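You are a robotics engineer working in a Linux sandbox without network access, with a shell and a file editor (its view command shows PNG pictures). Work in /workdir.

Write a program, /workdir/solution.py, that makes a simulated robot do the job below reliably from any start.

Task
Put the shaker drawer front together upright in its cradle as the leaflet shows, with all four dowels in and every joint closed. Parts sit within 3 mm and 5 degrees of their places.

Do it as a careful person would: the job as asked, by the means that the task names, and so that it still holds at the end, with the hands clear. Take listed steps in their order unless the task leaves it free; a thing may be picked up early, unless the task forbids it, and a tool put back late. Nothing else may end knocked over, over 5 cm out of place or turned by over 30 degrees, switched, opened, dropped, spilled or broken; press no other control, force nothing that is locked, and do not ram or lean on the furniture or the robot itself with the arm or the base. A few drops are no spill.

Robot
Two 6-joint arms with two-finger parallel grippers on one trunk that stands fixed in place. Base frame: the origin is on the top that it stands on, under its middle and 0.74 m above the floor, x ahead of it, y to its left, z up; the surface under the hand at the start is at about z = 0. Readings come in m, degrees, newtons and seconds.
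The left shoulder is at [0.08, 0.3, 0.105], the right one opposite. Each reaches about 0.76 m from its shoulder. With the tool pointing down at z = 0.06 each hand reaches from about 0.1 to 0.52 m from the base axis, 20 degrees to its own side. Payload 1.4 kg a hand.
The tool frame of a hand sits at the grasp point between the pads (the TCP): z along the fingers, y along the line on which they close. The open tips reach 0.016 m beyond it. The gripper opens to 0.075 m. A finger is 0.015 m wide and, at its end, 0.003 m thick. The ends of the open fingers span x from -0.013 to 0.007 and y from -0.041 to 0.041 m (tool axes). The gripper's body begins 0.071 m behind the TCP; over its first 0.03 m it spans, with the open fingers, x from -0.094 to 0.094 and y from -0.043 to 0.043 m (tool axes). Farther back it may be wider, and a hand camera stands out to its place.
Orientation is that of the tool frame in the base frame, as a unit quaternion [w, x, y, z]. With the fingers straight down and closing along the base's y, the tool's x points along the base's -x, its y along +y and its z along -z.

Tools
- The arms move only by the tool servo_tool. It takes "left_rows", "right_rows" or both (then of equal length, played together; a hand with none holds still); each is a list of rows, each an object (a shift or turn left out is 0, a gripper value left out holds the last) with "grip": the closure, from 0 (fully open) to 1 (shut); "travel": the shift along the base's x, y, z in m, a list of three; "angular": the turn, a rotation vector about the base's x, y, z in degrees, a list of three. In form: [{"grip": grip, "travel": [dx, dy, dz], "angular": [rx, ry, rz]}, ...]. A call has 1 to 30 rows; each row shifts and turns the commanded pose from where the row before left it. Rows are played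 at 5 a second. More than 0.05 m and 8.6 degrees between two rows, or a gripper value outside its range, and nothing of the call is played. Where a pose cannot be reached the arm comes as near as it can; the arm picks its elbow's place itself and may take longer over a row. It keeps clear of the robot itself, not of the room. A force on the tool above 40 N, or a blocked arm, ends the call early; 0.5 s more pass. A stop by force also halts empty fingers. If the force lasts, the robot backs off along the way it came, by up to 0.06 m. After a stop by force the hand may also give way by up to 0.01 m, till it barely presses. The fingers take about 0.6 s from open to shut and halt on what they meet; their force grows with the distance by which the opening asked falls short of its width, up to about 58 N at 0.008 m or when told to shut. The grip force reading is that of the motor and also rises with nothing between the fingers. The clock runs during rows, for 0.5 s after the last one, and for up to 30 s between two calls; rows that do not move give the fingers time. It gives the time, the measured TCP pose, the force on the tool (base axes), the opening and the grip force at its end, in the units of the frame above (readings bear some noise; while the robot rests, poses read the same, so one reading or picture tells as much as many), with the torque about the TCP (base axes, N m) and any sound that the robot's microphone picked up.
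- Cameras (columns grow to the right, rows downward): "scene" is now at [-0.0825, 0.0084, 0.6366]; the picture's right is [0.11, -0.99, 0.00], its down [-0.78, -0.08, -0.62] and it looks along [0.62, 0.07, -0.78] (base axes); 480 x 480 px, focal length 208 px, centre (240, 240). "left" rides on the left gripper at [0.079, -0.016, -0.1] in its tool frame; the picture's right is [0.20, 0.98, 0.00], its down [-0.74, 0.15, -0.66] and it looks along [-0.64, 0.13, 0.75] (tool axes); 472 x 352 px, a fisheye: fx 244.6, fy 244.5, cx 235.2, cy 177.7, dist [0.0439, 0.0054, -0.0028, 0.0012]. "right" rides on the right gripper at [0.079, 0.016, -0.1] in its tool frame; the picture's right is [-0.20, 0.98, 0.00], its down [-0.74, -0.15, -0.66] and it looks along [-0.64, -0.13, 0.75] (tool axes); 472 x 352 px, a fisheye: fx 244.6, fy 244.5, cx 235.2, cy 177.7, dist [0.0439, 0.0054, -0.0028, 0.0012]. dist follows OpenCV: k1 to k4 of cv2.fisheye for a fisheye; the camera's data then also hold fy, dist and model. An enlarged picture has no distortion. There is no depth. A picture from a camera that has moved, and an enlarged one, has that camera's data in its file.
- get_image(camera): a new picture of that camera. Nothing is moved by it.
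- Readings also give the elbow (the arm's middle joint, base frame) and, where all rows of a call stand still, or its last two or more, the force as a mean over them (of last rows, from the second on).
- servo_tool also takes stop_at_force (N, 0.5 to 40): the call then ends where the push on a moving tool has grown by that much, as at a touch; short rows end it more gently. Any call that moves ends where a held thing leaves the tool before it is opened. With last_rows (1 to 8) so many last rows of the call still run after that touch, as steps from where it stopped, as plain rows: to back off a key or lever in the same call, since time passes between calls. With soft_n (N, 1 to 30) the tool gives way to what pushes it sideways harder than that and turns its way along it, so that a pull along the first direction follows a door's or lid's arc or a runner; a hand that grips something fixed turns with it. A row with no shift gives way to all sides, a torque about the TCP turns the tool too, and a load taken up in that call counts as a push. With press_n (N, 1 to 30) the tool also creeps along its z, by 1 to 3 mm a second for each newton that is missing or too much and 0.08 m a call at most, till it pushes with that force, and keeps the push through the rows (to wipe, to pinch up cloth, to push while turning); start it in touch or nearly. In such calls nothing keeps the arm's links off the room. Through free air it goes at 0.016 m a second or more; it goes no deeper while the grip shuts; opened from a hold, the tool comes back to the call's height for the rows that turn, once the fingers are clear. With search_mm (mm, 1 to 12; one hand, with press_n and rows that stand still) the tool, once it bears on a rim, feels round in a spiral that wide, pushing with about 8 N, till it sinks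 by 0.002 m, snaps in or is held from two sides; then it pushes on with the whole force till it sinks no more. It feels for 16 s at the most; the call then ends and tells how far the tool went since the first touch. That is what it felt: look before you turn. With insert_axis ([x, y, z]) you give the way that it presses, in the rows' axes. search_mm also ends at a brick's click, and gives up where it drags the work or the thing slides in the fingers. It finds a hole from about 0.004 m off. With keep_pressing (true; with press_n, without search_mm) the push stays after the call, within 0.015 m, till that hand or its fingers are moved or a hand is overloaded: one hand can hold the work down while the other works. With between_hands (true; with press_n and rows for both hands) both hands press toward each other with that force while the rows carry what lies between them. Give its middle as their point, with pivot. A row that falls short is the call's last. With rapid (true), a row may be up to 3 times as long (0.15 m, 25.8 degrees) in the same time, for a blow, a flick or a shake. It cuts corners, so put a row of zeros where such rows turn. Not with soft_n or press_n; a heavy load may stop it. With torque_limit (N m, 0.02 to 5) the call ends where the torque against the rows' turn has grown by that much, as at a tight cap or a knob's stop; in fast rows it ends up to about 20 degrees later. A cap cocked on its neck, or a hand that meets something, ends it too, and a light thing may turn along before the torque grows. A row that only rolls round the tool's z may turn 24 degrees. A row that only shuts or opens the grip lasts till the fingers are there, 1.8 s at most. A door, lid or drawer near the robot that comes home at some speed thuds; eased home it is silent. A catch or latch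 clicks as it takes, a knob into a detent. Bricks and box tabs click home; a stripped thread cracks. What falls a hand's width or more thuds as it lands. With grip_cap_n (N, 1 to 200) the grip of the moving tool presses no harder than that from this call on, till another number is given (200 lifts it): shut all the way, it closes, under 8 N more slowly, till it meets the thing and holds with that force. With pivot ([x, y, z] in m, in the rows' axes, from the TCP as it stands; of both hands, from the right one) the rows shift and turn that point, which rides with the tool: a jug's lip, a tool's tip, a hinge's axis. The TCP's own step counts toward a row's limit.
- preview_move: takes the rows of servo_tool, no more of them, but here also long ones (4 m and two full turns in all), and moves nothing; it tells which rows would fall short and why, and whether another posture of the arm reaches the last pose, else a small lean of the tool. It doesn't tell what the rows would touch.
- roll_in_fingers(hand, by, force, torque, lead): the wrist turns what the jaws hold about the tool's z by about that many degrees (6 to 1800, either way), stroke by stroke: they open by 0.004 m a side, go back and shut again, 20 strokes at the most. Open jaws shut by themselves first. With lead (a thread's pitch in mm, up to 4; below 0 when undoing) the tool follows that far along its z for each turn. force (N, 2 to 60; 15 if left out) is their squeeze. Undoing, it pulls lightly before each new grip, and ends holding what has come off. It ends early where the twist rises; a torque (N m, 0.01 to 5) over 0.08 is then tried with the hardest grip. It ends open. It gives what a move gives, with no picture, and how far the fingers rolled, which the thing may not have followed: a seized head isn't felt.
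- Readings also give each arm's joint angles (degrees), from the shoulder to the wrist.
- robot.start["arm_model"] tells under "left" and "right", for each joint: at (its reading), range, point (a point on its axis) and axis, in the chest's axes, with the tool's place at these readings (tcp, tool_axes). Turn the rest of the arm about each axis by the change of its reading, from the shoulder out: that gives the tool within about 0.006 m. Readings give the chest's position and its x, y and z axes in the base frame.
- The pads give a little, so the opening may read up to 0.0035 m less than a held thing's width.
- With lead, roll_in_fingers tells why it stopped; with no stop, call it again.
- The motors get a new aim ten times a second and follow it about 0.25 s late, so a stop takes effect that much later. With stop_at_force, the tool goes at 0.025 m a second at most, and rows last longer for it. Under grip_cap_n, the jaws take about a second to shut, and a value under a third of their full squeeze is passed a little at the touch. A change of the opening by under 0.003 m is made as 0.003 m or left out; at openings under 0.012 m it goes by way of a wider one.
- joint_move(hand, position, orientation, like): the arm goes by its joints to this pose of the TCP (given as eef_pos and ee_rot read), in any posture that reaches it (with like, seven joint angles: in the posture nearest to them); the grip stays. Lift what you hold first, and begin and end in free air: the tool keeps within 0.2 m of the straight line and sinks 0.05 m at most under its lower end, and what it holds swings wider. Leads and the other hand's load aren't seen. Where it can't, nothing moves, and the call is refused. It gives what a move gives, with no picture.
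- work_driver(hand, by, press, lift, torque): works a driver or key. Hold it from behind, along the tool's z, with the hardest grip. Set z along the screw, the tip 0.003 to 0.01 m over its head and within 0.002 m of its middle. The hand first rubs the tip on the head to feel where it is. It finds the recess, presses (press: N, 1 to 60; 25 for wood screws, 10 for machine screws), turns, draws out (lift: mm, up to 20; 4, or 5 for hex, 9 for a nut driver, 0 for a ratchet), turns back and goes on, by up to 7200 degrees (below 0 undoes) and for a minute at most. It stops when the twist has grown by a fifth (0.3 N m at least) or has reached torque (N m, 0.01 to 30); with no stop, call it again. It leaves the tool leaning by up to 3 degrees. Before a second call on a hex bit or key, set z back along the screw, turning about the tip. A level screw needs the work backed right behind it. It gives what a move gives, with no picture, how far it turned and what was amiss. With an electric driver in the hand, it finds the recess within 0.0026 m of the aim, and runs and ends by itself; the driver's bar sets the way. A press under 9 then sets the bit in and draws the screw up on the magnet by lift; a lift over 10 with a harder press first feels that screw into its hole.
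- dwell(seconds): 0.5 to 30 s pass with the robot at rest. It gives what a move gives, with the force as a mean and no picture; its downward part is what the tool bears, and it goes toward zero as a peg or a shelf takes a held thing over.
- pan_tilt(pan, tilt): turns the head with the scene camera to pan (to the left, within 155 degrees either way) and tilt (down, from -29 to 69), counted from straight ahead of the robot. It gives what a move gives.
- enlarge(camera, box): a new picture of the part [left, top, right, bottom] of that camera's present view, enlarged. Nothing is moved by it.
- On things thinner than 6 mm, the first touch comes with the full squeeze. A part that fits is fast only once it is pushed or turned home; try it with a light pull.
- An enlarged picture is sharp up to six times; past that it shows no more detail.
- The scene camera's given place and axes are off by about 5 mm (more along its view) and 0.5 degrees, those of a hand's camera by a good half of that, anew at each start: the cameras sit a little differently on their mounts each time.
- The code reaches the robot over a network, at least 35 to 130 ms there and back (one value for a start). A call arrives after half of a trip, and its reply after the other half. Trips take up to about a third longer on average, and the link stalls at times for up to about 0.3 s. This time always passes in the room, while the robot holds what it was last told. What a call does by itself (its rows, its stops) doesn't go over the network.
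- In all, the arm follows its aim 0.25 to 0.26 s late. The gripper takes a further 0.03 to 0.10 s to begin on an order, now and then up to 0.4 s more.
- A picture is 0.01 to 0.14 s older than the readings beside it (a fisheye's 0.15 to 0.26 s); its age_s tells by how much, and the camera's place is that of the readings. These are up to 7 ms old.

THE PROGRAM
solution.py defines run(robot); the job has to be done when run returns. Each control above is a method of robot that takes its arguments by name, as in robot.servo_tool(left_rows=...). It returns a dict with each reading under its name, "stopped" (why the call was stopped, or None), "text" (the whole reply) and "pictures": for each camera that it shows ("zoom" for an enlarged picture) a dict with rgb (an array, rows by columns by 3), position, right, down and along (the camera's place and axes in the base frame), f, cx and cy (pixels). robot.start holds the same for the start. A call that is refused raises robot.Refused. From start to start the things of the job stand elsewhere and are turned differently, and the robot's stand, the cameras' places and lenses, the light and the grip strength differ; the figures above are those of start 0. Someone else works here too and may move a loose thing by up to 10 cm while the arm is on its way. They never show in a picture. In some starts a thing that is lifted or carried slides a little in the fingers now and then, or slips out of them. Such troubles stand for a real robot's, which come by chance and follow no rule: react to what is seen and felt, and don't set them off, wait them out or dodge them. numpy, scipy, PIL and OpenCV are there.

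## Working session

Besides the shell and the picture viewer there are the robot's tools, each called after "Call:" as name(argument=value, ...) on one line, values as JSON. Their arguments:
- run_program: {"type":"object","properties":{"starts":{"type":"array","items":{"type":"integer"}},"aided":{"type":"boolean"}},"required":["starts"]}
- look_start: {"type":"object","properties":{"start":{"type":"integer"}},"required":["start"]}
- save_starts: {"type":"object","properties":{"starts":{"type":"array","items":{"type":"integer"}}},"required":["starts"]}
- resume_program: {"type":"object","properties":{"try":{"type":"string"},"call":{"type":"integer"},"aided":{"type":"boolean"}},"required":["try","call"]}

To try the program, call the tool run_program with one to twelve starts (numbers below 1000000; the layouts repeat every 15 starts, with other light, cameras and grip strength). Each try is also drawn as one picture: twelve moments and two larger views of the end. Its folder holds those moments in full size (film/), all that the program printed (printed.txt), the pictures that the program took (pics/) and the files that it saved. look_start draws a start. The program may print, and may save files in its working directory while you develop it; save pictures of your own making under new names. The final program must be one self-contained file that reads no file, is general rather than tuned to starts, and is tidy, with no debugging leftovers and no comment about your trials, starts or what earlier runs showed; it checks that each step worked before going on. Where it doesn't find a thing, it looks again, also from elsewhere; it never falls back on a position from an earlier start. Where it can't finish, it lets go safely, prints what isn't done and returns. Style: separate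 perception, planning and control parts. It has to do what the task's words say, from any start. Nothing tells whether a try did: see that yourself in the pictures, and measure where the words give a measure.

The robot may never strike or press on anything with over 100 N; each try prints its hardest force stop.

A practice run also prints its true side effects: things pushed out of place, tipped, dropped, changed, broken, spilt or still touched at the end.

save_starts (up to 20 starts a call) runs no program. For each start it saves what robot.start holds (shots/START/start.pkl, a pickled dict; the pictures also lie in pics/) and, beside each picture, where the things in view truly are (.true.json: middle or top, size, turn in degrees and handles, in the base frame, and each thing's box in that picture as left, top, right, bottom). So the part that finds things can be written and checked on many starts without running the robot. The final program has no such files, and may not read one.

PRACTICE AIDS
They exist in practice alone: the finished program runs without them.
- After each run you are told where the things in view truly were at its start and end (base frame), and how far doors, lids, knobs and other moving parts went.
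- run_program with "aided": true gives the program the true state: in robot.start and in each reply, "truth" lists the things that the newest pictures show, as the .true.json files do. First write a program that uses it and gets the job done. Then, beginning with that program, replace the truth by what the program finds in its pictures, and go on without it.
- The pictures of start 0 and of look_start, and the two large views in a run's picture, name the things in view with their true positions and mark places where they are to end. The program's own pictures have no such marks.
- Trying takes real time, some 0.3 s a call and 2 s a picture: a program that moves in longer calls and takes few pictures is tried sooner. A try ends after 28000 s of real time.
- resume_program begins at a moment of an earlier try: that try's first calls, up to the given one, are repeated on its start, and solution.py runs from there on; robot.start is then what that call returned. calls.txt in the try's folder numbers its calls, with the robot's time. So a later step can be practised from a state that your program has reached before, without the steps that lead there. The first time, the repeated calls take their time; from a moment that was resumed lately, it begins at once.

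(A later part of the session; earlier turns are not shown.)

```bash
cd /workdir; cat src/g_arms.py src/h_eyes.py
```

```text
from f2_planner import *
# ======================================================================================
# Control: the arms
# ======================================================================================

BLOCKED = 9.0  # an upward force, in N, that the joints' friction does not explain
ROW_SHIFT, ROW_TURN = 48 * MM, 8.3 * DEG  # the most that one row may hold
LONGEST_LEAD = 130 * MM  # an arm that trails its command by much more is stopped as blocked, and springs back


class Setback(Exception):
    """A step did not go as planned and has to be taken up again."""


class Stopped(Setback):
    """The robot ended a move early."""


class Dropped(Setback):
    """A part has left the fingers."""

    def __init__(self, part):
        super().__init__(f"a {part.name} slipped out of the fingers")
        self.part = part


def read_pose(reply, hand):
    w, x, y, z = reply[hand + "_ee_rot"]
    return pose(Rotation.from_quat([x, y, z, w]).as_matrix(), reply[hand + "_eef_pos"])


class Arm:
    """One arm: its readings, the pose that it was last told, where it truly is and what it holds."""

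    def __init__(self, robot, hand):
        start = robot.start
        self.robot, self.hand, self.lead = robot, hand, np.zeros(6)
        self.held, self.held_width, self.is_shut = None, 0.0, False
        nominal = Chain(start["arm_model"][hand], np.array(start["chest position"]))
        self.aim = read_pose(start, hand)
        self.tool = ToolPlacement(nominal, nominal.solve(self.aim))
        self.lens = Picture(start["pictures"][hand])
        self.camera = Placement(inverse(self.aim) @ self.lens.given, spread(2.8, 0.3), spread(0.01, 0.003), self.tool)
        self.lens.frame = self.camera
        self._absorb(start)

    @property
    def chain(self):
        return self.tool.chain

    @property
    def T(self):
        return self.tool.predict()

    def posture(self):
        return self.tool.q + self.tool.joint_errors(self.tool.q)

    def _absorb(self, reply):
        self.read = read_pose(reply, self.hand)
        self.tool.moved_to(self.tool.nominal.solve(self.read))
        self.opening, self.force = reply[self.hand + "_grip_width"], np.array(reply[self.hand + "_force"])

    def bodies(self):
        """The arm as bodies; the first two are its fingers and the last is its foot."""
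        self.tool.predict()
        foot = Body("foot", ARM_FOOT, Frame(pose(None, self.chain.base * [1, 1, 0])))
        return gripper_bodies(self.tool, self.opening) + link_bodies(self.chain, self.posture()) + [foot]

    def spheres(self):
        """Spheres that cover the gripper and its load, in the tool's axes."""
        centres, radii = tool_spheres(self.opening, self.camera.relative[:3, 3])
        if self.held is None:
            return centres, radii
        load = transform(self.held.frame.relative, self.held.shape.skin(0.015))
        return np.vstack([centres, load]), np.r_[radii, np.full(len(load), 1 * MM)]

    def play(self, aims, grip=None, still_rows=3):
        """Tells the arm these poses, in the terms of its readings, one a row, and lets it come to rest."""
        poses = [self.aim]
        for aim in list(aims) + [aims[-1]] * still_rows:
            start, step = poses[-1], step_between(poses[-1], aim)
            count = 1 + int(max(np.linalg.norm(step[:3]) / ROW_SHIFT, np.linalg.norm(step[3:]) / ROW_TURN))
            poses += [nudged(start, step * k / count) for k in range(1, count)] + [aim]
        for first in range(0, len(poses) - 1, 30):
            self._play_call(poses[first:first + 31], {} if grip is None else {"grip": grip})

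    def _play_call(self, poses, grip):
        rows = [{"travel": (after[:3, 3] - before[:3, 3]).tolist(),
                 "angular": np.degrees(rotation_vector(after[:3, :3] @ before[:3, :3].T)).tolist(), **grip}
                for before, after in zip(poses, poses[1:])]
        try:
            reply = self.robot.servo_tool(**{self.hand + "_rows": rows})
        except self.robot.Refused as refusal:
            raise Stopped(f"the {self.hand} arm refused a move: {refusal}") from refusal
        self._absorb(reply)
        self.aim = poses[-1]
        if reply["stopped"]:
            self.aim, self.tool.push = self.read, 0.0
        if self.held and self.opening < self.held_width - 2.5 * MM:
            part, self.held = self.held, None
            raise Dropped(part)
        if reply["stopped"]:
            raise Stopped(f"the {self.hand} arm was stopped: {reply['stopped']}")

    def told(self):
        return self.tool.nominal.solve(self.aim)

    def note_lead(self):
        """Notes how far the command is ahead of the joints now that the tool is in free air."""
        self.lead = self.told() - self.tool.q

    def follow(self, route, pace=1.0):
        """Runs through joint readings, evenly and with a gentle start and end."""
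        nominal = self.tool.nominal
        q = np.vstack([joint_line(a, b, 1 * DEG) for a, b in zip([self.told(), *route], route)])
        poses = nominal.forward(q)
        turns = np.linalg.norm(rotation_vector(poses[:-1, :3, :3].transpose(0, 2, 1) @ poses[1:, :3, :3]), axis=1)
        shifts = np.linalg.norm(np.diff(poses[:, :3, 3], axis=0), axis=1)
        joints = np.abs(np.diff(q, axis=0)).max(1)
        lengths = np.r_[0, np.cumsum(np.maximum.reduce([shifts / 0.035, turns / (6.5 * DEG), joints / (7 * DEG)]))]
        count = math.ceil(lengths[-1] / pace) + 2
        speeds = np.minimum(np.minimum(np.arange(count), np.arange(count)[::-1]) + 1.0, 3.0)
        stations = np.cumsum(speeds) / speeds.sum() * lengths[-1]
        self.play(nominal.forward(np.stack([np.interp(stations, lengths, joint) for joint in q.T], 1)))

    def readings_at(self, T):
        return self.tool.readings_for(self.chain.solve(T))

    def glide(self, T, pace=0.3):
        """Moves the tool along a straight line, with the command as far ahead of the joints as it is now."""
        start, lead = self.T, self.told() - self.tool.q
        count = 1 + int(np.linalg.norm(T[:3, 3] - start[:3, 3]) / (10 * MM))
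        poses = [eased(self.chain, blend(start, T, k / count)) for k in range(1, count + 1)]
        self.follow([self.readings_at(between) + lead for between in poses], pace)

    def withdraw(self, way, pace=0.2):
        """Shifts the tool by this much, and makes up for what the joints' friction has held back."""
        goal = pose(None, way) @ self.T
        for _ in range(3):
            if (goal[:3, 3] - self.T[:3, 3]) @ unit(way) > 4 * MM:
                self.glide(goal, pace)

    @contextlib.contextmanager
    def ready_to_withdraw(self, way):
        """Gets the tool clear by this shift if what is done meanwhile meets with a setback."""
        try:
            yield
        except Setback:
            self.bear_down([self.T], 0.0)
            if self.is_shut and self.held is None:
                self.open_to(self.opening + FINGER_ROOM)
            self.withdraw(way)
            raise

    def is_blocked(self):
        return self.force[2] > BLOCKED

    def misses(self, T, points):
        """How far points, given in the tool's axes, are from where they are with the tool at T."""
        return transform(self.T, points) - transform(T, points)

    def steer(self, T, points=np.zeros((1, 3)), tolerance=0.3 * MM, tries=6):
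        """Urges the joints through their friction until the points stand as they do with the tool at T.

        Small errors of height and lean are left alone, as undoing them would turn the friction round."""
        for attempt in range(tries + 1):
            misses, pivot = self.misses(T, points), transform(self.T, points.mean(0))
            step, twist = -misses.mean(0), rotation_vector(T[:3, :3] @ self.T[:3, :3].T)
            step[2] *= abs(step[2]) > 1.5 * MM
            twist[:2] *= np.linalg.norm(twist[:2]) > 0.6 * DEG
            miss = np.linalg.norm(misses[:, :2], axis=1).max()
            if self.is_blocked():
                return
            if attempt == tries or (miss < tolerance and not step[2] and not twist[:2].any()):
                return self.note_lead()
            self.glide(pose(rotation(twist), pivot + step) @ pose(None, -pivot) @ self.T)

    def pushing(self, T, force, point=(0.0, 0.0, 0.0)):
        """How far each joint is to be told beyond its place for a point of the tool to push with a force."""
        return self.chain.force_torques(self.readings_at(T), force, point) / STIFFNESS

    def bear_down(self, poses, force, pace=0.25, point=(0.0, 0.0, 0.0)):
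        """Goes through the tool poses with the lead that it had in free air, pushing down with this force, in N,
        or with as much of it as the soft joints allow."""
        for force in np.linspace(force, 0.0, 30):
            route = [self.readings_at(T) + self.lead + self.pushing(T, -force * UP, point) for T in poses]
            if np.linalg.norm((self.tool.nominal.forward(route[-1]) - self.read)[:3, 3]) < LONGEST_LEAD:
                break
        self.tool.loosen(abs(force - self.tool.push) / 10)
        self.tool.push = force
        with contextlib.suppress(Stopped):
            self.follow(route, pace)

    def rock(self, T, points, force):
        """Keeps up the push at T while two points of the tool are pushed to and fro, out of step with each other."""
        steady = self.readings_at(T) + self.lead + self.pushing(T, -self.tool.push * UP)
        beats = np.arange(27)[:, None]
        swell = np.minimum(1.0, np.minimum(beats + 1, beats[::-1]) / 5)
        q = steady + swell * sum(np.sin(2 * math.pi * beats / period) * self.pushing(T, force, point)
                                 for point, period in zip(points, (9, 13)))
        with contextlib.suppress(Stopped):
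            self.play(self.tool.nominal.forward(q))

    def open_to(self, width):
        self.held, self.is_shut = None, False
        self.play([self.aim], 1 - min(width / FULL_OPENING, 1.0))

    def shut(self):
        self.is_shut = True
        self.play([self.aim], 1.0, 4)

    def grasp(self, known):
        """How the part is held now, at the cost of the most similar of the known grasps."""
        T = inverse(self.held.frame.relative)
        differences = SYMMETRIES[self.held.shape][:, None] @ np.array([grasp.T for grasp in known]) - T
        nearest = np.linalg.norm(differences * [1, 1, 1, 30], axis=(2, 3)).min(0).argmin()
        return Grasp(T, known[nearest].width, known[nearest].cost)

    def take(self, part):
        part.ride_on(self)
        self.held, self.held_width = part, self.opening
        self.tool.loosen(0.7)
from g_arms import *
# ======================================================================================
# Control: taking pictures and bringing what is known up to date
# ======================================================================================

FOUND = 0.3  # the least merit of a search result that is followed up
UNCHECKED = 0.35  # counts as the share that was seen of such a result, until a picture shows enough of it
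LYING = turn(x=math.pi / 2)
ATTITUDES = {LEAFLET: [shift(z=132 * MM) @ turn(x=-30 * DEG)],
             RAIL: [shift(z=25 * MM), shift(z=9.5 * MM) @ LYING],
             STILE: [shift(z=9.5 * MM) @ LYING, shift(z=25 * MM) @ turn(y=math.pi / 2)],
             MUNTIN: [shift(z=9.5 * MM) @ LYING, shift(z=20 * MM) @ turn(y=math.pi / 2)],
             PANEL: [shift(z=2.9 * MM) @ LYING],
             DOWEL: [shift(z=4.76 * MM) @ LYING]}


def around(spot, radius):
    return spot + radius * np.vstack([np.eye(3), -np.eye(3)])


class Eyes:
    """The three cameras."""

    def __init__(self, robot, world, arms):
        self.robot, self.world, self.arms = robot, world, arms
        head = Picture(robot.start["pictures"]["scene"])
        head.frame = Placement(head.given, spread((5, 5, 8), 0.5), spread(0.03, 0.003))
        self.lenses = {"scene": head, **{arm.hand: arm.lens for arm in arms}}

    def sighting(self, pictures):
        return Sighting(self.world, [body for arm in self.arms for body in arm.bodies()], pictures)

    def _enlarged(self, camera, box):
        return self.robot.enlarge(camera=camera, box=[int(v) for v in box])["pictures"]["zoom"]

    def close_ups(self, camera, groups):
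        """An enlarged picture around each group of points that is in view."""
        lens, pictures = self.lenses[camera], []
        size = np.array([lens.width, lens.height])
        for pixels in map(lens.project, groups):
            if lens.contains(pixels).any():
                low, high = np.maximum(pixels.min(0), 0), np.minimum(pixels.max(0), size)
                half = int(np.clip((high - low).max() / 2 + 3, 40, 110))
                middle = np.clip((low + high) / 2, half, size - half).astype(int)
                pictures.append(Picture(self._enlarged(camera, np.r_[middle - half, middle + half]), lens.frame))
        return pictures

    def overview(self):
        """A sharp picture of the whole table from the head."""
        wide, lens = self.robot.get_image(camera="scene")["pictures"]["scene"], self.lenses["scene"]
        size = lens.width // 3
        top = np.clip(lens.project(np.array([0.7, 0.0, 0.15]))[1] - 10, 0, size)
        tiles = [self._enlarged("scene", (x, y, x + size, y + size)) for y in (top, top + size) for x in (0, size, 2 * size)]
        return Picture(mosaic(wide, tiles, 3), lens.frame)

    def survey(self):
        """Measures everything from the head, and searches the table for what is not where it should be."""
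        world, pictures = self.world, [self.overview()]
        if world.table is None:
            world.set_table(TableMap(pictures[0]).table)
        if world.things():
            work = world.contents(world.cradle)
            groups = [thing.corners() for thing in world.things() if thing.seen < WELL_SEEN and thing not in work]
            groups += [around(transform(world.cradle.T, (e * 0.1, 0.0, 0.1)), 0.11) for e in SIDES if work]
            pictures += self.close_ups("scene", groups)
            for part in work:
                part.seen = 1.0
            sighting = self.sighting(pictures)
            sighting.fit(sighting.things, (6, 4, 3, 2))
            sighting.settle()
        self.search("scene", pictures, world.misplaced())

    def search(self, camera, pictures, sought):
        """Searches the table for things in the first of the pictures. Returns those that were not found."""
        if not sought:
            return []
        world, table = self.world, TableMap(pictures[0], self.world.table)
        for thing in world.things():
            if shows(pictures[0], thing) and (thing.support or thing) not in sought:
                table.explain(thing.shape, thing.T)
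        before = {thing: dict(vars(thing)) for thing in sought}
        needed = {thing: WELL_SEEN if thing.frame else UNCHECKED * (thing in world.parts) for thing in sought}
        fresh = [thing for thing in sought if self._find(table, thing)]
        if not fresh:
            return sought
        sighting = self.sighting(pictures + self.close_ups(camera, [part.corners() for part in fresh if part in world.parts]))
        sighting.fit([thing for thing in sighting.things if thing.support is None], (20, 14, 9, 6))
        for thing in fresh:
            if thing in world.holders + world.parts:
                sighting.search_near(thing)
        sighting.fit(sighting.things, (4, 3, 2))
        for thing in fresh:
            thing.frame.put(thing.T)
        for part in world.parts:
            if part in fresh or part.support in fresh:
                sighting.tell_side(part)
        sighting.fit(sighting.things, (3, 2))
        sighting.settle()
        found = [thing for thing in fresh if thing.seen >= needed[thing]]
        for thing in fresh:
            if thing not in found:
                vars(thing).update(before[thing])
            elif not before[thing]["frame"] or np.linalg.norm((thing.T - before[thing]["frame"].T)[:3, 3]) > 10 * MM:
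                thing.home = thing.T
        return [thing for thing in sought if thing not in found]

    def _find(self, table, thing):
        """Stands a thing, with all that rests in it, where the picture shows its like. Tells whether it does."""
        parts = self.world.contents(thing)
        places = [part.frame.relative for part in parts] if thing.frame else [at for *_, at in CONTENTS.get(thing.shape, ())]
        contents = [(part.shape, at) for part, at in zip(parts, places) if part.shape is not DOWEL]
        yaw = heading(thing.T) if thing.frame and thing.shape is not LEAFLET else -math.pi / 2
        swing = 50 * DEG if thing.shape is LEAFLET else math.pi / 2
        T, merit = max((table.find(thing.shape, attitude, contents, (yaw - swing, yaw + swing))
                        for attitude in ATTITUDES.get(thing.shape, [np.eye(4)])), key=lambda result: result[1])
        if merit < FOUND:
            return False
        thing.stand(T)
        thing.seen = UNCHECKED
        table.explain(thing.shape, T)
        for part, at in zip(parts, places):
            if part.frame is None:
                part.rest_in(thing, at)
            table.explain(part.shape, T @ at)
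        return True

    def look(self, arm, spots=(), sought=(), from_head=True):
        """Measures the hand, its load and the things in its view.

        The spots get enlarged pictures. The load and the sought things may have moved, and are searched for."""
        wide = Picture(self.robot.get_image(camera=arm.hand)["pictures"][arm.hand], arm.camera)
        sighting, unsure = self.sighting([wide]), [arm.held] * bool(arm.held) + list(sought)
        is_mount_unsure = arm.held is None and np.diag(arm.camera.covariance)[:3].min() > (1 * MM) ** 2
        fingers = [body for body in sighting.scene if body.name == "finger" and body.frame is arm.tool and is_mount_unsure]
        still = [thing for thing in sighting.things if thing not in unsure or thing.support not in (self.world.cradle, arm)]
        self._line_up(arm, sighting, still)
        sighting.fit(still + fingers, (14, 9, 6, 4, 3))
        groups = [around(spot, 0.03) for spot in spots]
        sighting.pictures += self.close_ups(arm.hand, groups)
        if from_head:
            corners = np.vstack([np.zeros((0, 3))] + [thing.corners() for thing in unsure])
            groups = [np.vstack([group, corners[np.linalg.norm(corners - spot, axis=1) < 0.19]])
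                      for spot, group in zip(spots, groups)]
            sighting.pictures += self.close_ups("scene", groups or [thing.corners() for thing in sought])
        if len(sighting.pictures) > 1:
            sighting.fit(still + fingers, (6, 4))
        for thing in unsure:
            sighting.search_near(thing)
        sighting.fit(sighting.things + fingers, (4, 3, 2))
        if len(spots):
            sighting.search_tool(arm.tool, sighting.things + fingers)
        sighting.settle(fingers)
        return sighting

    @staticmethod
    def _line_up(arm, sighting, still):
        """Turns the tool, with all that rides on it, so that the still things lie roughly right in its picture."""
        wide = sighting.pictures[0]
        middle, offset = best_shift(wide, [thing for thing in still if shows(wide, thing)], sighting.scene, 44)
        seen, expected = wide.rays(np.array([middle + offset, middle]))
        eye = arm.camera.T[:3, 3]
        arm.tool.T = pose(None, eye) @ pose(rotation(np.cross(seen, expected))) @ pose(None, -eye) @ arm.tool.T
        for frame in [arm.camera] + ([arm.held.frame] if arm.held else []):
            frame.ride()
```

```bash
cd /workdir; sed -n 1,270p src/i_job.py
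```

```text
from h_eyes import *
# ======================================================================================
# Control: taking, carrying, pressing and letting go
# ======================================================================================

BERTH = 25 * MM


class Hands:
    """The moves that are the same for every part."""

    def __init__(self, world, arms, eyes, planner):
        self.world, self.arms, self.eyes, self.planner = world, arms, eyes, planner
        self.doubts = set()

    def raise_arms(self):
        for arm in self.arms:
            halfway = (arm.tool.q + PARKED) / 2
            arm.follow([np.r_[arm.tool.q[0], halfway[1:]], PARKED])

    def travel(self, arm, posture):
        for _ in range(2):
            route = PathFinder(self.planner.space(arm), arm.posture(), posture, BERTH, self.planner.random).find()
            if route:
                arm.follow([arm.tool.readings_for(q) for q in route[1:]])
                return arm.note_lead()
            arm.withdraw(20 * MM * UP)
        raise Setback(f"there is no free way for the {arm.hand} arm")

    def park(self, arm):
        postures = PARKED + np.radians([[0, 0, 0, 0, 0, roll] for roll in (0, 45, -45, 90, -90)])
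        posture = postures[np.argmax(np.minimum(self.planner.space(arm).clearance(postures), BERTH)) if arm.held else 0]
        if np.abs(arm.posture() - posture).max() > 8 * DEG:
            self.travel(arm, posture)

    def go_near(self, arm, T, ways, room=4 * DEG):
        """Takes the tool to the pose T shifted by the first of these ways for which the arm has room."""
        postures = arm.chain.solve(np.array([eased(arm.chain, pose(None, way) @ T, room) for way in ways]))
        fitness = np.minimum(arm.chain.margin(postures) / (2 * DEG), self.planner.space(arm).clearance(postures) / (8 * MM))
        self.travel(arm, postures[np.argmax(np.minimum(fitness, 1.0))])

    def look_around(self, sought):
        """Searches the table with the cameras of the hands."""
        for arm, x, y in itertools.product(self.planner.free_arms(), (0.25, 0.5), (-0.18, 0.18)):
            posture = self.planner.lookout(arm, arm.chain.base * [0, 1, 0] + [x, y, 0]) if sought else None
            if posture is not None:
                self.park(self.planner.other(arm))
                self.travel(arm, posture)
                pictures = self.eyes.look(arm).pictures
                sought = self.eyes.search(arm.hand, pictures, [thing for thing in sought if thing in self.world.misplaced()])

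    @staticmethod
    def depth_in(arm, part, T, way):
        """How far the tool has to go along a way from T until its fingers are off the part."""
        centres, radii = tool_spheres(0.0, arm.camera.relative[:3, 3])
        backs = np.arange(15, 125, 5) * MM
        gaps = Obstacles([part]).gaps(transform(T, centres) + backs[:, None, None] * way, radii)
        return backs[min(np.argmax(np.r_[gaps > 3 * MM, True]), len(backs) - 1)]

    def make_sure_of(self, thing, sighting):
        """Raises a setback if a thing shows another side, or the first time that it does not show at all."""
        if sighting.tell_side(thing):
            raise Setback(f"the {thing.name} is another way round than it seemed")
        if thing.seen < WELL_SEEN and thing.frame not in self.doubts:
            self.doubts.add(thing.frame)
            raise Setback(f"the {thing.name} does not show where it was")

    def grip(self, arm, part, grasp, way=UP):
        """Closes the fingers on a part, coming in against `way` and looking twice on the way."""
        def target(back=0.0):
            self.world.things()
            return pose(None, back * way) @ part.T @ grasp.T

        loose = part.support if part.support in self.world.holders else part
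        depth = self.depth_in(arm, part, target(), way)
        if part.support is not self.planner.other(arm):
            self.park(self.planner.other(arm))
        arm.open_to(grasp.width + 2 * FINGER_ROOM)
        self.go_near(arm, target(), (depth + np.arange(65, 0, -15) * MM)[:, None] * way)
        self.make_sure_of(loose, self.eyes.look(arm, sought=[loose]))
        if self.planner.space(arm, [part]).clearance(arm.chain.solve(target()[None]))[0] < 5 * MM:
            arm.open_to(grasp.width + FINGER_ROOM)
        with arm.ready_to_withdraw((depth + 15 * MM) * way):
            arm.glide(target(depth + 8 * MM))
            sighting = self.eyes.look(arm, [target()[:3, 3]], from_head=False)
            for thing in dict.fromkeys((loose, part)):
                self.make_sure_of(thing, sighting)
            arm.glide(target(18 * MM))
            for back in (10, 4, 0):
                arm.steer(target(back * MM), tolerance=0.8 * MM, tries=1 if back else 3)
            arm.shut()
            if not -3.5 * MM < arm.opening - grasp.width < 1.5 * MM:
                part.seen = 0.0
                raise Setback(f"the fingers did not close on the {part.name}")

    def let_go(self, arm, part, way=UP):
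        """Opens the fingers, and draws them off the part."""
        arm.open_to(arm.opening + FINGER_ROOM)
        arm.tool.loosen(0.7)
        arm.withdraw((self.depth_in(arm, part, arm.T, way) + 10 * MM) * way)

    def pick(self, arm, part, grasp):
        self.grip(arm, part, grasp)
        arm.take(part)
        arm.withdraw((PICK_LIFT + 4 * MM) * UP)
        self.eyes.look(arm)

    def hand_over(self, giver, costs):
        """Passes the part to the other arm, which takes it with a grasp that is cheap by `costs`."""
        taker, part = self.planner.other(giver), giver.held
        self.park(taker)
        meeting = self.planner.meeting(giver, costs)
        if meeting is None:
            raise Setback(f"there is no way to hand the {part.name} over")
        posture, grasp = meeting
        self.travel(giver, posture)
        self.eyes.look(giver)
        self.grip(taker, part, grasp, -(part.T @ grasp.T)[:3, 2])
        taker.take(part)
        self.let_go(giver, part, -giver.T[:3, 2])
        self.park(giver)
        self.eyes.look(taker)

    def set_down(self, arm):
        """Lays the part that an arm holds on a free spot of the table."""
        part, T = arm.held, self.planner.resting_place(arm)
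        if T is None:
            raise Setback(f"there is no room to lay the {part.name} down")
        self.go_near(arm, T, np.array([50, 30, 15])[:, None] * MM * UP)
        self.eyes.look(arm)
        arm.glide(T, 0.15)
        arm.bear_down([shift(z=-3 * MM) @ T], 2.0)
        part.support = part.frame = None
        arm.open_to(arm.opening + FINGER_ROOM)
        arm.withdraw(50 * MM * UP)

    def slide(self, holder, T):
        """Slides a holder over the table, with one of its parts as a handle."""
        for part in self.world.contents(holder):
            option = self.planner.repick(part, T @ part.frame.relative, [holder, *self.world.contents(holder)])
            if option:
                arm, grasp = option
                self.grip(arm, part, grasp)
                handle = inverse(arm.T) @ holder.T
                with contextlib.suppress(Stopped):
                    for pace in (0.15, 0.1):
                        arm.glide(T @ inverse(handle), pace)
                at = arm.T @ handle
                holder.frame.move_to(flat_pose(*at[:2, 3], heading(at)))
                self.world.things()
                self.let_go(arm, part)
                self.eyes.look(arm)
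                return

    def press(self, part, point, depth, force):
        """Presses a point of a part, which is given in its own axes, down with the shut fingertips."""
        def target(above):
            self.world.things()
            return pose(R, transform(part.T, point) + above * UP - R @ tip)

        option = self.planner.pressing(transform(part.T, point), force)
        if option is None:
            return
        arm, R, tip = option
        self.park(self.planner.other(arm))
        arm.shut()
        self.go_near(arm, target(0.0), np.array([55, 40, 25, 15])[:, None] * MM * UP)
        self.eyes.look(arm)
        with arm.ready_to_withdraw(25 * MM * UP):
            arm.glide(target(14 * MM))
            for aboves in ((10, 6), (3,)):
                self.eyes.look(arm, [transform(part.T, point)])
                for above in aboves:
                    arm.steer(target(above * MM), tip[None], 0.8 * MM, 3)
            arm.bear_down([target(0.0)], 3.0, 0.1, tip)
            for push in (force, 0.0):
                arm.bear_down([target(-min(depth, 10 * MM))], push, 0.2, tip)
        arm.withdraw(25 * MM * UP)
        self.eyes.look(arm, [transform(part.T, point)], [part])


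# ======================================================================================
# Control: fitting a part
# ======================================================================================

HOVER = 3 * MM  # over a mouth, while the part is aimed
ENTERED = -1.5 * MM
ASTRAY = 4.5 * MM  # a tip that is this far from a mouth has gone down beside it
HOPS = 10


class Fitting:
    """Puts the part that an arm holds into its slot."""

    def __init__(self, job, arm, slot):
        self.world, self.eyes, self.planner, self.hands = job.world, job.eyes, job.planner, job.hands
        self.arm, self.slot, self.part = arm, slot, arm.held

    def tool_at(self, T):
        return T @ inverse(self.part.frame.relative)

    def over_seat(self, height):
        return self.tool_at(shift(z=height) @ self.planner.seat(self.slot))

    def height(self):
        return self.planner.heights(self.slot, self.part).max()

    def tips(self, gate):
        """The points of the part that go into the mouths of a gate."""
        return transform(inverse(gate.offset(0.0) @ self.slot.nominal), gate.points)

    def offsets(self, gate):
        """How far the tips are from the mouths, in the cradle's axes."""
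        goal, tips = self.planner.at_gate(self.slot, gate, 0.0), self.tips(gate)
        return (transform(self.part.T, tips) - transform(goal, tips)) @ self.world.cradle.T[:3, :3]

    def above(self, gate):
        return self.offsets(gate)[:, 2].max()

    def miss(self, gate, aside=0.0):
        return np.linalg.norm((self.offsets(gate) - aside)[:, :2], axis=1).max()

    def look(self, gate):
        self.eyes.look(self.arm, gate.mouths(self.world.cradle))

    def steer(self, gate, above, aside, tries):
        T = pose(None, self.world.cradle.T[:3, :3] @ aside) @ self.planner.at_gate(self.slot, gate, above)
        self.arm.steer(self.tool_at(T), transform(self.part.frame.relative, self.tips(gate)), gate.play / 3, tries)

    def rise(self, gate, height, pace):
        """Raises the tips by this much, or lowers them, with no change of aim."""
        now, then = (self.planner.at_gate(self.slot, gate, self.above(gate) + more) for more in (0.0, height))
        self.arm.glide(then @ inverse(now) @ self.arm.T, pace)

    def approach(self):
        arm, slot, gate, held = self.arm, self.slot, self.slot.gates[0], self.part.frame.relative
        over = self.tool_at(self.planner.at_gate(slot, gate, slot.clear))
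        self.hands.go_near(arm, over, np.array([40, 25, 15, 8])[:, None] * MM * UP, 0.0)
        self.eyes.look(arm, [gate.mouths(self.world.cradle).mean(0)])
        has_slid = np.linalg.norm(step_between(held, self.part.frame.relative)[:3]) > 5 * MM
        if has_slid and np.isinf(self.planner.place_costs(arm, slot, [arm.grasp(GRASPS[slot.shape])])[0][0]):
            raise Setback(f"the {slot.name} has slid too far in the fingers")

    def enter(self):
        """Gets the part through its gates. Where it comes down on a rim, it is lifted and aimed a little aside."""
        slot = self.slot
        with self.arm.ready_to_withdraw((slot.clear + 25 * MM) * UP):
            for above in np.linspace(self.above(slot.gates[0]), slot.clear + 10 * MM, 4)[1:]:
                self.arm.glide(self.tool_at(self.planner.at_gate(slot, slot.gates[0], above)))
            self.look(slot.gates[0])
            for hops in itertools.count():
                gate = next((gate for gate in slot.gates if self.above(gate) > ENTERED or self.miss(gate) > ASTRAY), None)
                if gate is None:
                    return
                if hops == HOPS:
                    raise Setback(f"the {slot.name} does not go in")
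                turned, radius = gate.tries * 137.5 * DEG, 0.45 * gate.play * math.sqrt(max(gate.tries - 1, 0) % 12)
                self.hop(gate, radius * np.array([0.6 * math.cos(turned), math.sin(turned), 0]))
                gate.tries += 1

    def hop(self, gate, aside):
        """Lifts the tips off the rim, aims them from just over the mouths and sinks them."""
        arm = self.arm
        if self.offsets(gate)[:, 2].min() < HOVER + 2 * MM or arm.is_blocked():
            goal = max(self.offsets(gate)[:, 2].min(), 0.0) + HOVER + 6 * MM
            arm.bear_down([arm.T], 0.0)
            for _ in range(3):
                if goal - self.offsets(gate)[:, 2].min() > 3 * MM:
                    self.rise(gate, goal - self.offsets(gate)[:, 2].min(), 0.15)
        for above in np.arange(self.above(gate) - (gate.pivot == math.inf) * 4 * MM, HOVER + 1 * MM, -4 * MM):
```

```bash
cd /workdir; sed -n 270,530p src/i_job.py
```

```text
        for above in np.arange(self.above(gate) - (gate.pivot == math.inf) * 4 * MM, HOVER + 1 * MM, -4 * MM):
            self.steer(gate, above, aside, 1)
        for _ in range(3):
            self.steer(gate, HOVER, aside, 5)
            self.look(gate)
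            if self.miss(gate, aside) < gate.play / 2 or arm.is_blocked():
                break
        for _ in range(2):
            is_on_course = self.miss(gate, aside) < gate.play + 1.2 * MM or self.above(gate) < 0
            if is_on_course and self.above(gate) > 1 * MM - gate.depth and not arm.is_blocked():
                self.rise(gate, -gate.depth - self.above(gate), 0.05)
        if len(self.slot.gates) > 1 or self.above(gate) > ENTERED - 2 * MM:
            self.look(gate)

    def lowest(self):
        """How near to its seat the hand can bring the part without meeting anything."""
        heights = np.arange(0, max(STOPPING_SHORT) + 1 * MM, 3 * MM)
        spheres = tool_spheres(self.arm.opening + FINGER_ROOM, self.arm.camera.relative[:3, 3])
        space = Space(self.arm.chain, spheres, self.planner.obstacles(self.arm))
        is_free = space.clearance(self.arm.chain.solve(np.array([self.over_seat(h) for h in heights]))) > 0
        return heights[np.argmax(np.r_[is_free[:-1], True])]

    def lower(self):
        """Lowers a part that has a long way to go in its grooves. Tells whether the hand can go all the way."""
        lowest = self.lowest() if self.height() > 30 * MM else 0.0
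        for _ in range(6):
            height = self.height()
            if height > max(lowest + 6 * MM, 30 * MM):
                stations = np.linspace(height, max(height - 22 * MM, lowest), 4)[1:]
                self.arm.bear_down([self.over_seat(h) for h in stations], 1.0, 0.12)
                self.look(self.slot.footing)
        return lowest < 6 * MM

    def drive_home(self):
        """Pushes harder and harder until the part is seated, and rocks it where it hangs on the lip of a groove."""
        arm, slot, before = self.arm, self.slot, math.inf
        for force in slot.seat.pushes:
            arm.bear_down([self.over_seat(0.0)], force)
            self.look(slot.footing)
            if self.height() > 4 * MM and slot.shape in (PANEL, RAIL):
                feet = transform(self.part.frame.relative, ends_of(slot.shape)) - arm.T[2, :3] * slot.shape.high[2]
                arm.rock(self.over_seat(0.0), feet, (1.0 + 0.25 * force) * self.world.cradle.T[:3, 1])
                self.look(slot.footing)
            if self.height() < slot.seat.home or before - 0.5 * MM < self.height() < 6 * MM:
                break
            before = self.height()
        arm.bear_down([self.over_seat(self.planner.heights(slot, self.part).mean())], 1.0)
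        if slot.shape is MUNTIN:
            self.centre()

    def centre(self):
        """Slides the part along its groove to the middle."""
        for _ in range(3):
            self.look(self.slot.footing)
            if self.planner.off_centre(self.slot, self.part) < 0.9 * MM:
                return
            self.arm.bear_down([self.arm.T], 0.0)
            self.arm.steer(self.over_seat(2 * MM), self.part.frame.relative[None, :3, 3], 0.6 * MM, 4)

    def finish(self):
        """Seats the part as far as the hand can, lets go of it and measures how it sits."""
        slot, part, cradle = self.slot, self.part, self.world.cradle
        with self.arm.ready_to_withdraw(25 * MM * UP):
            is_lowered = self.lower()
            if is_lowered:
                self.drive_home()
        slot.part = part
        part.sit_in(cradle, slot.nominal)
        self.hands.let_go(self.arm, part)
        if not is_lowered:
            part.frame.move_to(slot.nominal)
        self.eyes.look(self.arm, slot.footing.mouths(cradle), [part])


# ======================================================================================
# Control: the job
# ======================================================================================

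SETBACKS = 14  # after which the job is given up
MENDINGS = 4  # tries at getting one part home after it was let go
LEEWAY = 1.6 * MM  # by which the task allows a part to be farther from its place than is aimed at


class Job:
    """Looks at the work, does the next thing that it needs, and looks again."""

    def __init__(self, robot):
        self.world, self.slots = World(), assembly_steps()
        self.arms = [Arm(robot, hand) for hand in HANDS]
        self.eyes = Eyes(robot, self.world, self.arms)
        self.planner = Planner(self.world, self.arms, self.slots[0])
        self.hands = Hands(self.world, self.arms, self.eyes, self.planner)
        self.origin, self.hunted, self.setbacks = None, set(), 0

    def carrier(self):
        return next((arm for arm in self.arms if arm.held), None)

    def filled_slots(self):
        """The slots up to the first empty one."""
        return list(itertools.takewhile(lambda slot: slot.part, self.slots))

    def next_slot(self):
        return next((slot for slot in self.slots if slot.part is None), None)

    def work(self):
        while self.setbacks < SETBACKS:
            try:
                self.take_stock()
                if not self.advance():
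                    return
                self.planner.whim = 0.0
            except Setback as setback:
                print(f"Setback: {setback}.")
                self.setbacks += 1
                self.planner.whim += 0.7
                if isinstance(setback, Dropped):
                    self.account_for(setback.part)

    def take_stock(self):
        """Clears the view and finds out where everything is."""
        for arm in sorted(self.arms, key=lambda arm: arm.held is not None):
            self.hands.park(arm)
        self.eyes.survey()
        lost = [thing for thing in self.world.misplaced() if thing is not self.world.leaflet
                and (thing.frame is None or thing.seen < UNSEEN and thing.frame not in self.hunted)]
        self.hunted.update(thing.frame for thing in lost)
        self.hands.look_around(lost)
        for slot in self.slots:
            if slot.part and slot.part.support is not self.world.cradle:
                slot.part = None
        for thing in lost:
            if thing.frame is None:
                raise Setback(f"a {thing.name} is not to be found")

    def account_for(self, part):
        """A part that slips where it was taken or over its seat falls in there. Else it has to be searched for."""
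        slot, (frame, support) = self.next_slot(), self.origin
        at, origin = part.frame.predict()[:3, 3], frame.predict()[:3, 3]
        if slot.shape is part.shape and np.linalg.norm((at - self.planner.seat(slot)[:3, 3]) * [1, 1, 0.1]) < 15 * MM:
            slot.part = part
            part.sit_in(self.world.cradle, slot.nominal)
            part.frame.move_to(slot.nominal)
        elif support in [None] + self.world.holders and np.linalg.norm((at - origin) * [1, 1, 0.3]) < 20 * MM:
            part.frame, part.support = frame, support
            frame.move_to(frame.relative)
        else:
            part.frame = part.support = None
        part.seen = 0.0

    def advance(self):
        """Mends one of the last parts or else fits the next one. Tells whether there was anything left to do."""
        slot = self.next_slot()
        for earlier in self.filled_slots()[-2:]:
            if earlier.mendings < MENDINGS and not self.planner.is_home(earlier):
                self.mend(earlier)
                return True
        if slot:
            self.fit(slot)
        return slot is not None

    def fit(self, slot):
        print(f"Fitting the {slot.name}.")
        if self.carrier() and self.carrier().held.shape is not slot.shape:
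            return self.hands.set_down(self.carrier())
        prospects = self.planner.prospects(slot)
        if self.carrier() is None:
            self.fetch(slot, prospects)
        arm = self.pass_on(slot, prospects)
        fitting = Fitting(self, arm, slot)
        fitting.approach()
        fitting.enter()
        fitting.finish()
        if slot is self.slots[-1]:
            self.press(slot)

    def fetch(self, slot, prospects):
        if slot.shape is PANEL:
            self.bring_panels_near(slot, prospects)
        option = self.planner.pick(slot, prospects)
        if option is None:
            raise Setback(f"there is no part within reach for the {slot.name}")
        _, arm, part, grasp = option
        self.origin = part.frame, part.support
        self.hands.pick(arm, part, grasp)

    def bring_panels_near(self, slot, prospects):
        holder = self.world.holders[1]
        later = [other for other in self.slots if other.shape is PANEL and other.part is None and other is not slot]
        if len(self.world.contents(holder)) == 1 + len(later):
            T = self.planner.better_place(holder, [prospects] + [self.planner.prospects(other) for other in later])
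            if T is not None:
                self.hands.slide(holder, T)

    def pass_on(self, slot, prospects):
        """Hands the part over until it is held in a way that is good for placing. Returns the arm that holds it."""
        for _ in range(4):
            arm = self.carrier()
            costs, flips = self.planner.place_costs(arm, slot, [arm.grasp(GRASPS[slot.shape])])
            if costs[0] < prospects[arm][1] + 1.5:
                arm.held.frame.redefine(inverse(flips[0]))
                return arm
            self.hands.hand_over(arm, self.planner.onward(prospects[self.planner.other(arm)], GRASPS[slot.shape]))
        raise Setback(f"neither arm can place the {slot.name}")

    def mend(self, slot):
        """Presses a part that is not home, or takes hold of it again and seats it anew."""
        print(f"The {slot.name} is not home yet.")
        slot.mendings += 1
        part, needs_hold = slot.part, slot.shape is MUNTIN or (slot.mendings == 3 and slot.shape is not DOWEL)
        option = needs_hold and not self.carrier() and self.planner.repick(part, self.planner.seat(slot))
        if not option:
            return self.press(slot)
        arm, grasp = option
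        self.hands.grip(arm, part, grasp)
        self.origin, slot.part = (part.frame, part.support), None
        arm.take(part)
        Fitting(self, arm, slot).finish()

    def press(self, slot):
        """Presses on the top of a part, first where it stands highest."""
        part = slot.part
        points = np.array([(x, 0.0, slot.shape.high[2] * slot.nominal[2, 2]) for x in slot.seat.points])
        for point in points[np.argsort(-transform(part.frame.predict(), points)[:, 2])]:
            height = (transform(part.frame.predict(), point) - transform(self.planner.seat(slot), point))[2]
            self.hands.press(part, point, max(height, 0.0) + DOWEL_ROOM, slot.seat.press + 2 * max(slot.mendings - 1, 0))

    def wind_up(self):
        """Lays down what is still held and clears the hands."""
        for arm in self.arms:
            for _ in range(3):
                with contextlib.suppress(Setback):
                    if arm.held:
                        self.hands.set_down(arm)
                    self.hands.park(arm)

    def faults(self):
        for slot in self.slots:
            if slot.part is None:
                yield f"the {slot.name} is not in"
            elif slot.part.seen < UNSEEN:
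                yield f"the {slot.name} does not show in its place"
            elif slot in self.filled_slots() and not self.planner.is_home(slot, LEEWAY):
                yield f"the {slot.name} is not quite home"


def run(robot):
    job = Job(robot)
    job.hands.raise_arms()
    job.work()
    job.wind_up()
    faults = list(job.faults())
    print("Not done: " + "; ".join(faults) + "." if faults else "The drawer front is together.")
```

```bash
cd /workdir; ls runs | tail -30; cat dev/harness.py; cat dev/drills.py; cat dev/replay.py
```

```text
022_start4
022_start5
022_start6
022_start7
023_start10
023_start11
023_start12
023_start13
023_start14
023_start3
023_start8
023_start9
024_start31
024_start32
024_start33
024_start37
024_start38
024_start40
025_start45
025_start48
025_start49
025_start51
025_start52
025_start54
027_start56
027_start57
027_start58
027_start59
027_start60
027_start67
"""dev only: counts calls, saves states for resuming, draws the fits"""
import sys,os,io,json,pickle,time,glob,traceback,importlib
sys.path[:0]=['/workdir/dev','/workdir/src','/workdir']
import numpy as np, cv2
import i_job as J, d_world as W, a_geometry as A, h_eyes as E, g_arms as GA
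from viz import draw
from mont import mont
np.set_printoptions(precision=1,suppress=True,linewidth=200)
SHAPES={n:v for m in (A,J) for n,v in vars(m).items() if isinstance(v,A.Shape)}
NAMES={id(v):n for n,v in SHAPES.items()}
class Robot:
    def __init__(s,robot,n=0): s.r=robot; s.n=n; s.start=robot.start; s.Refused=getattr(robot,'Refused',Exception); s.log=[]; s.last=None; s.pics=0
    def __getattr__(s,name):
        if name.startswith('_'): raise AttributeError(name)
        def f(**kw):
            r=getattr(s.r,name)(**kw); s.n+=1; s.pics+=name in ('get_image','enlarge')
            s.log.append((s.n,name,kw,{k:v for k,v in r.items() if k!='pictures'}))
            if 'clock' in r: s.last=r
            if r.get('stopped'): print(f'  [{s.n}] STOP',r['stopped'])
            snd=[l for l in r.get('text','').split('\n') if 'sound' in l or 'heard' in l]
            if snd: print(f'  [{s.n}]',snd)
            return r
        return f
class P(pickle.Pickler):
    def persistent_id(s,o):
        if isinstance(o,Robot): return 'robot'
        if isinstance(o,A.Shape): return NAMES.get(id(o))
class U(pickle.Unpickler):
    def persistent_load(s,k): return s.robot if k=='robot' else SHAPES[k]
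def dump(o,f):
    with open(f,'wb') as h: P(h).dump(o)
def load(f,robot=None):
    u=U(open(f,'rb')); u.robot=robot; return u.load()
CUR={}
def mark(name):
    r=CUR['robot']; dump(CUR['job'],f'state_{r.n}.pkl'); print(f'@{r.n} {name}')
def wrap(cls,name,before=None,after=None):
    f=getattr(cls,name)
    def g(self,*a,**k):
        if before: before(self,*a,**k)
        r=f(self,*a,**k)
        if after: after(self,r,*a,**k)
        return r
    setattr(cls,name,g)
U6=A.STEP_UNITS; MM=A.MM; DEG=A.DEG
def say(f,tag,gate):
    print(tag,(f.offsets(gate)/MM).ravel(),'h',f.planner.heights(f.slot,f.part)/MM,'lean',A.step_between(f.planner.seat(f.slot),f.part.T)[3:]/DEG,'F',f.arm.force)
def offs(job,slot):
    job.world.things(); return A.step_between(job.world.cradle.T@slot.nominal,slot.part.T)/U6
def install(robot,cfg):
    CUR['robot']=robot; os.makedirs('fits',exist_ok=True); CUR['cal']=[]
    acc=W.Sighting.accept; os.makedirs('looks',exist_ok=True)
    def save(self,arm,*a,**k): dump((CUR['job'],arm,a,k,CUR["robot"].pics),f'looks/{CUR["robot"].n:04d}.pkl')
    if not cfg.get('replay'):
        wrap(E.Eyes,'look',save); wrap(E.Eyes,'survey',lambda s:save(s,None))
        wrap(J.Job,'take_stock',lambda s:mark('stock'),lambda s,r:print('stock',' '.join(f'{sl.name[-5:]}{offs(s,sl)}' for sl in [x for x in s.slots if x.part][-3:])))
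    def accept(self):
        fit=self.last; s=''
        for fr in fit.frames:
            if isinstance(fr,W.ToolPlacement):
                d=A.step_between(fr.pose_at(fr.q),fr.T); s+=f' tool {np.linalg.norm(d[:3])*1000:.1f}mm {np.degrees(np.linalg.norm(d[3:])):.2f}°'
        acc(self); s+=''.join(f' ?{t.name}:{t.seen:.2f}' for t in self.things if t.seen<W.WELL_SEEN)
        bodies=list(dict.fromkeys(o.body for o in fit.outlines))
        s+=' | '+' '.join(f'{b.name[:3]}{"*" if isinstance(getattr(b,"support",0),GA.Arm) else ""}:{fit.support(b)[0]:.2f}/{fit.support(b)[1]}' for b in bodies if fit.support(b)[1]>8)
        if cfg.get('verbose',1): print(f'  [{CUR["robot"].n}] fit'+s)
        ims=[draw(p,fit.outlines,1.5 if p.width<600 else 1 if p.width<1000 else .5,f'{CUR["robot"].n}') for p,_ in fit.views]
        mont(ims,f'fits/{CUR["robot"].n:04d}.jpg',min(len(ims),3))
    W.Sighting.accept=accept
    sn=W.Sighting.search_near
    def search_near(self,t):
        b=t.frame.relative; r=sn(self,t); d=A.step_between(b,t.frame.relative)/U6
        if r and np.abs(d).max()>1: print('  moved',t.name,d)
        return r
    W.Sighting.search_near=search_near
    wrap(E.Eyes,'search',None,lambda s,r,c,p,sought:sought and print('search',c,[t.name for t in sought],'not found',[t.name for t in r]))
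    F=J.Fitting
    wrap(F,'look',None,lambda s,r,g:say(s,'look',g)); wrap(F,'steer',None,lambda s,r,g,*a:say(s,'steer',g)); wrap(F,'rise',None,lambda s,r,g,h,p:say(s,'up' if h>0 else 'down',g))
    wrap(F,'hop',lambda s,g,a:print('hop',s.slot.gates.index(g),g.tries)); wrap(F,'finish',lambda s:print(f'@{CUR["robot"].n} entered'),lambda s,r:print('left',offs(CUR['job'],s.slot)))
    wrap(F,'lowest',None,lambda s,r:print('lowest',r))
    wrap(GA.Arm,'bear_down',None,lambda s,r,p,f,*a:f>1 and print(f'push {f} F',s.force,'off',(s.T[:3,3]-p[-1][:3,3])/MM)); wrap(GA.Arm,'rock',lambda *a:print('rock'))
    wrap(GA.Arm,'shut',None,lambda s,r:print('shut',s.opening,s.force))
    wrap(J.Planner,'pick',None,lambda s,r,sl,p:r and print('==',sl.name,r[1].hand,round(r[0],2),r[3].T[:3,3]/MM,round(A.lean(r[3].T)/DEG),r[3].width))
    wrap(J.Planner,'pressing',None,lambda s,r,*a:print('press',r and (r[0].hand,round(180-A.lean(r[1])/DEG),r[2]/MM)))
    wrap(J.Job,'press',None,lambda s,r,sl:print('pressed',offs(s,sl),s.planner.heights(sl,sl.part)/MM))
    wrap(J.Hands,'hand_over',lambda s,g,c:print(f'@{CUR["robot"].n} hand over from',g.hand))
    wrap(J.Hands,'slide',lambda s,h,T:print('slide',A.step_between(h.T,T)/U6),lambda s,r,h,T:print('slid',A.step_between(h.home,h.T)/U6))
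    wrap(J.Hands,'look_around',lambda s,l:l and print('look around',[t.name for t in l]))
def migrate(job): return job
def session(raw,body):
    cfg=json.load(open('/workdir/dev/cfg.json')); t=time.time()
    if cfg.get('resume') and raw.start.get('clock')!=0:
        n=int(cfg['resume'].split('_')[-1][:-4]); robot=Robot(raw,n); job=load(cfg['resume'],robot); fresh=False; migrate(job)
    else:
        robot=Robot(raw); job=J.Job(robot); fresh=True
    CUR['job']=job; install(robot,cfg)
    try: body(job,fresh,cfg)
    except Exception: print(traceback.format_exc()[-1200:])
    finally:
        pickle.dump((robot.log,CUR['cal']),open('log.pkl','wb')); mark('end'); print(f'{time.time()-t:.0f} s real')
"""dev only: practice of the recovery code. 'lay' puts a picked part down gently and forgets it; 'shift' makes the belief of a loose thing wrong."""
import pickle, numpy as np, harness as H
import i_job as J
from i_job import *
def install(robot,cfg):
    here=robot.start['left_eef_pos']+robot.start['right_eef_pos']; todo=None
    for S,drills in cfg.get('drills',{}).items():
        s=pickle.load(open(f'/workdir/shots/{S}/start.pkl','rb'))
        if np.allclose(list(s['left_eef_pos'])+list(s['right_eef_pos']),list(here),atol=2e-4): todo={k:list(v) for k,v in drills.items()}; rng=np.random.default_rng(int(S))
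    print('drills',todo)
    if not todo: return
    fetch=J.Job.fetch
    def drilled(job,slot,prospects):
        if slot.name in todo.get('shift',[]):
            todo['shift'].remove(slot.name); part=job.planner.pick(slot,prospects)[2]; loose=part.support or part; w=job.world
            others=Obstacles([t for t in w.things() if t is not loose and t.support is not loose]+[a.bodies()[-1] for a in job.arms]); was=loose.T.copy()
            for _ in range(300):
                a=rng.uniform(0,6.28); r=rng.uniform(.04,.1); T=shift(r*np.cos(a),r*np.sin(a))@about_point(was[:3,3],turn(z=rng.uniform(-.25,.25)))@was
                if others.gaps(transform(T,loose.shape.skin(.01))[None],0.)[0]>12*MM:
                    loose.frame.relative=T; w.things(); o=job.planner.pick(slot,prospects)
                    if o and (o[2].support or o[2]) is loose and o[0]<14: break
            else: T=was
            loose.frame.relative=T; loose.home=T; w.things(); print('DRILL shift',loose.name,(T-was)[:2,3]/MM)
        fetch(job,slot,prospects)
        if slot.name in todo.get('lay',[]):
            todo['lay'].remove(slot.name); print('DRILL lay'); job.hands.set_down(job.carrier()); job.setbacks-=1
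            raise Setback('laid down as a drill')
    J.Job.fetch=drilled
"""python replay.py RUN CALL: repeats a look offline; overlay in view/fits"""
import harness as H, sys, glob, json, cv2, os, time
from i_job import *
class Replay:
    def __init__(s,run,k):
        fs=[f for f in sorted(glob.glob(run+'/pics/*.png'),key=lambda f:int(os.path.basename(f).split('_')[0])) if not os.path.basename(f).startswith('000')]
        s.fs=fs[k:]; s.n=0; s.pics=0
    def nxt(s):
        f=s.fs.pop(0); d=json.load(open(f[:-3]+'json')); d['rgb']=cv2.imread(f)[...,::-1].copy(); return d
    def get_image(s,camera): return {'pictures':{camera:s.nxt()}}
    def enlarge(s,camera,box): return {'pictures':{'zoom':s.nxt()}}
def replay(run,n,first=[True]):
    run=glob.glob(f'/workdir/runs/{run}*')[0]
    f=max(f for f in glob.glob(run+'/looks/*.pkl') if int(f[-8:-4])<n)
    job,arm,a,k,pics=H.load(f); r=Replay(run,pics); r.n=n; job.eyes.robot=r; os.chdir('/workdir/view')
    if first: H.install(r,{'replay':1}); first.clear()
    H.CUR['robot']=r
    t=time.time(); s=job.eyes.look(arm,*a,**k); print(f'{time.time()-t:.1f}s'); return job,arm,s
if __name__=='__main__':
    for n in sys.argv[2:]: replay(sys.argv[1],int(n))
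```

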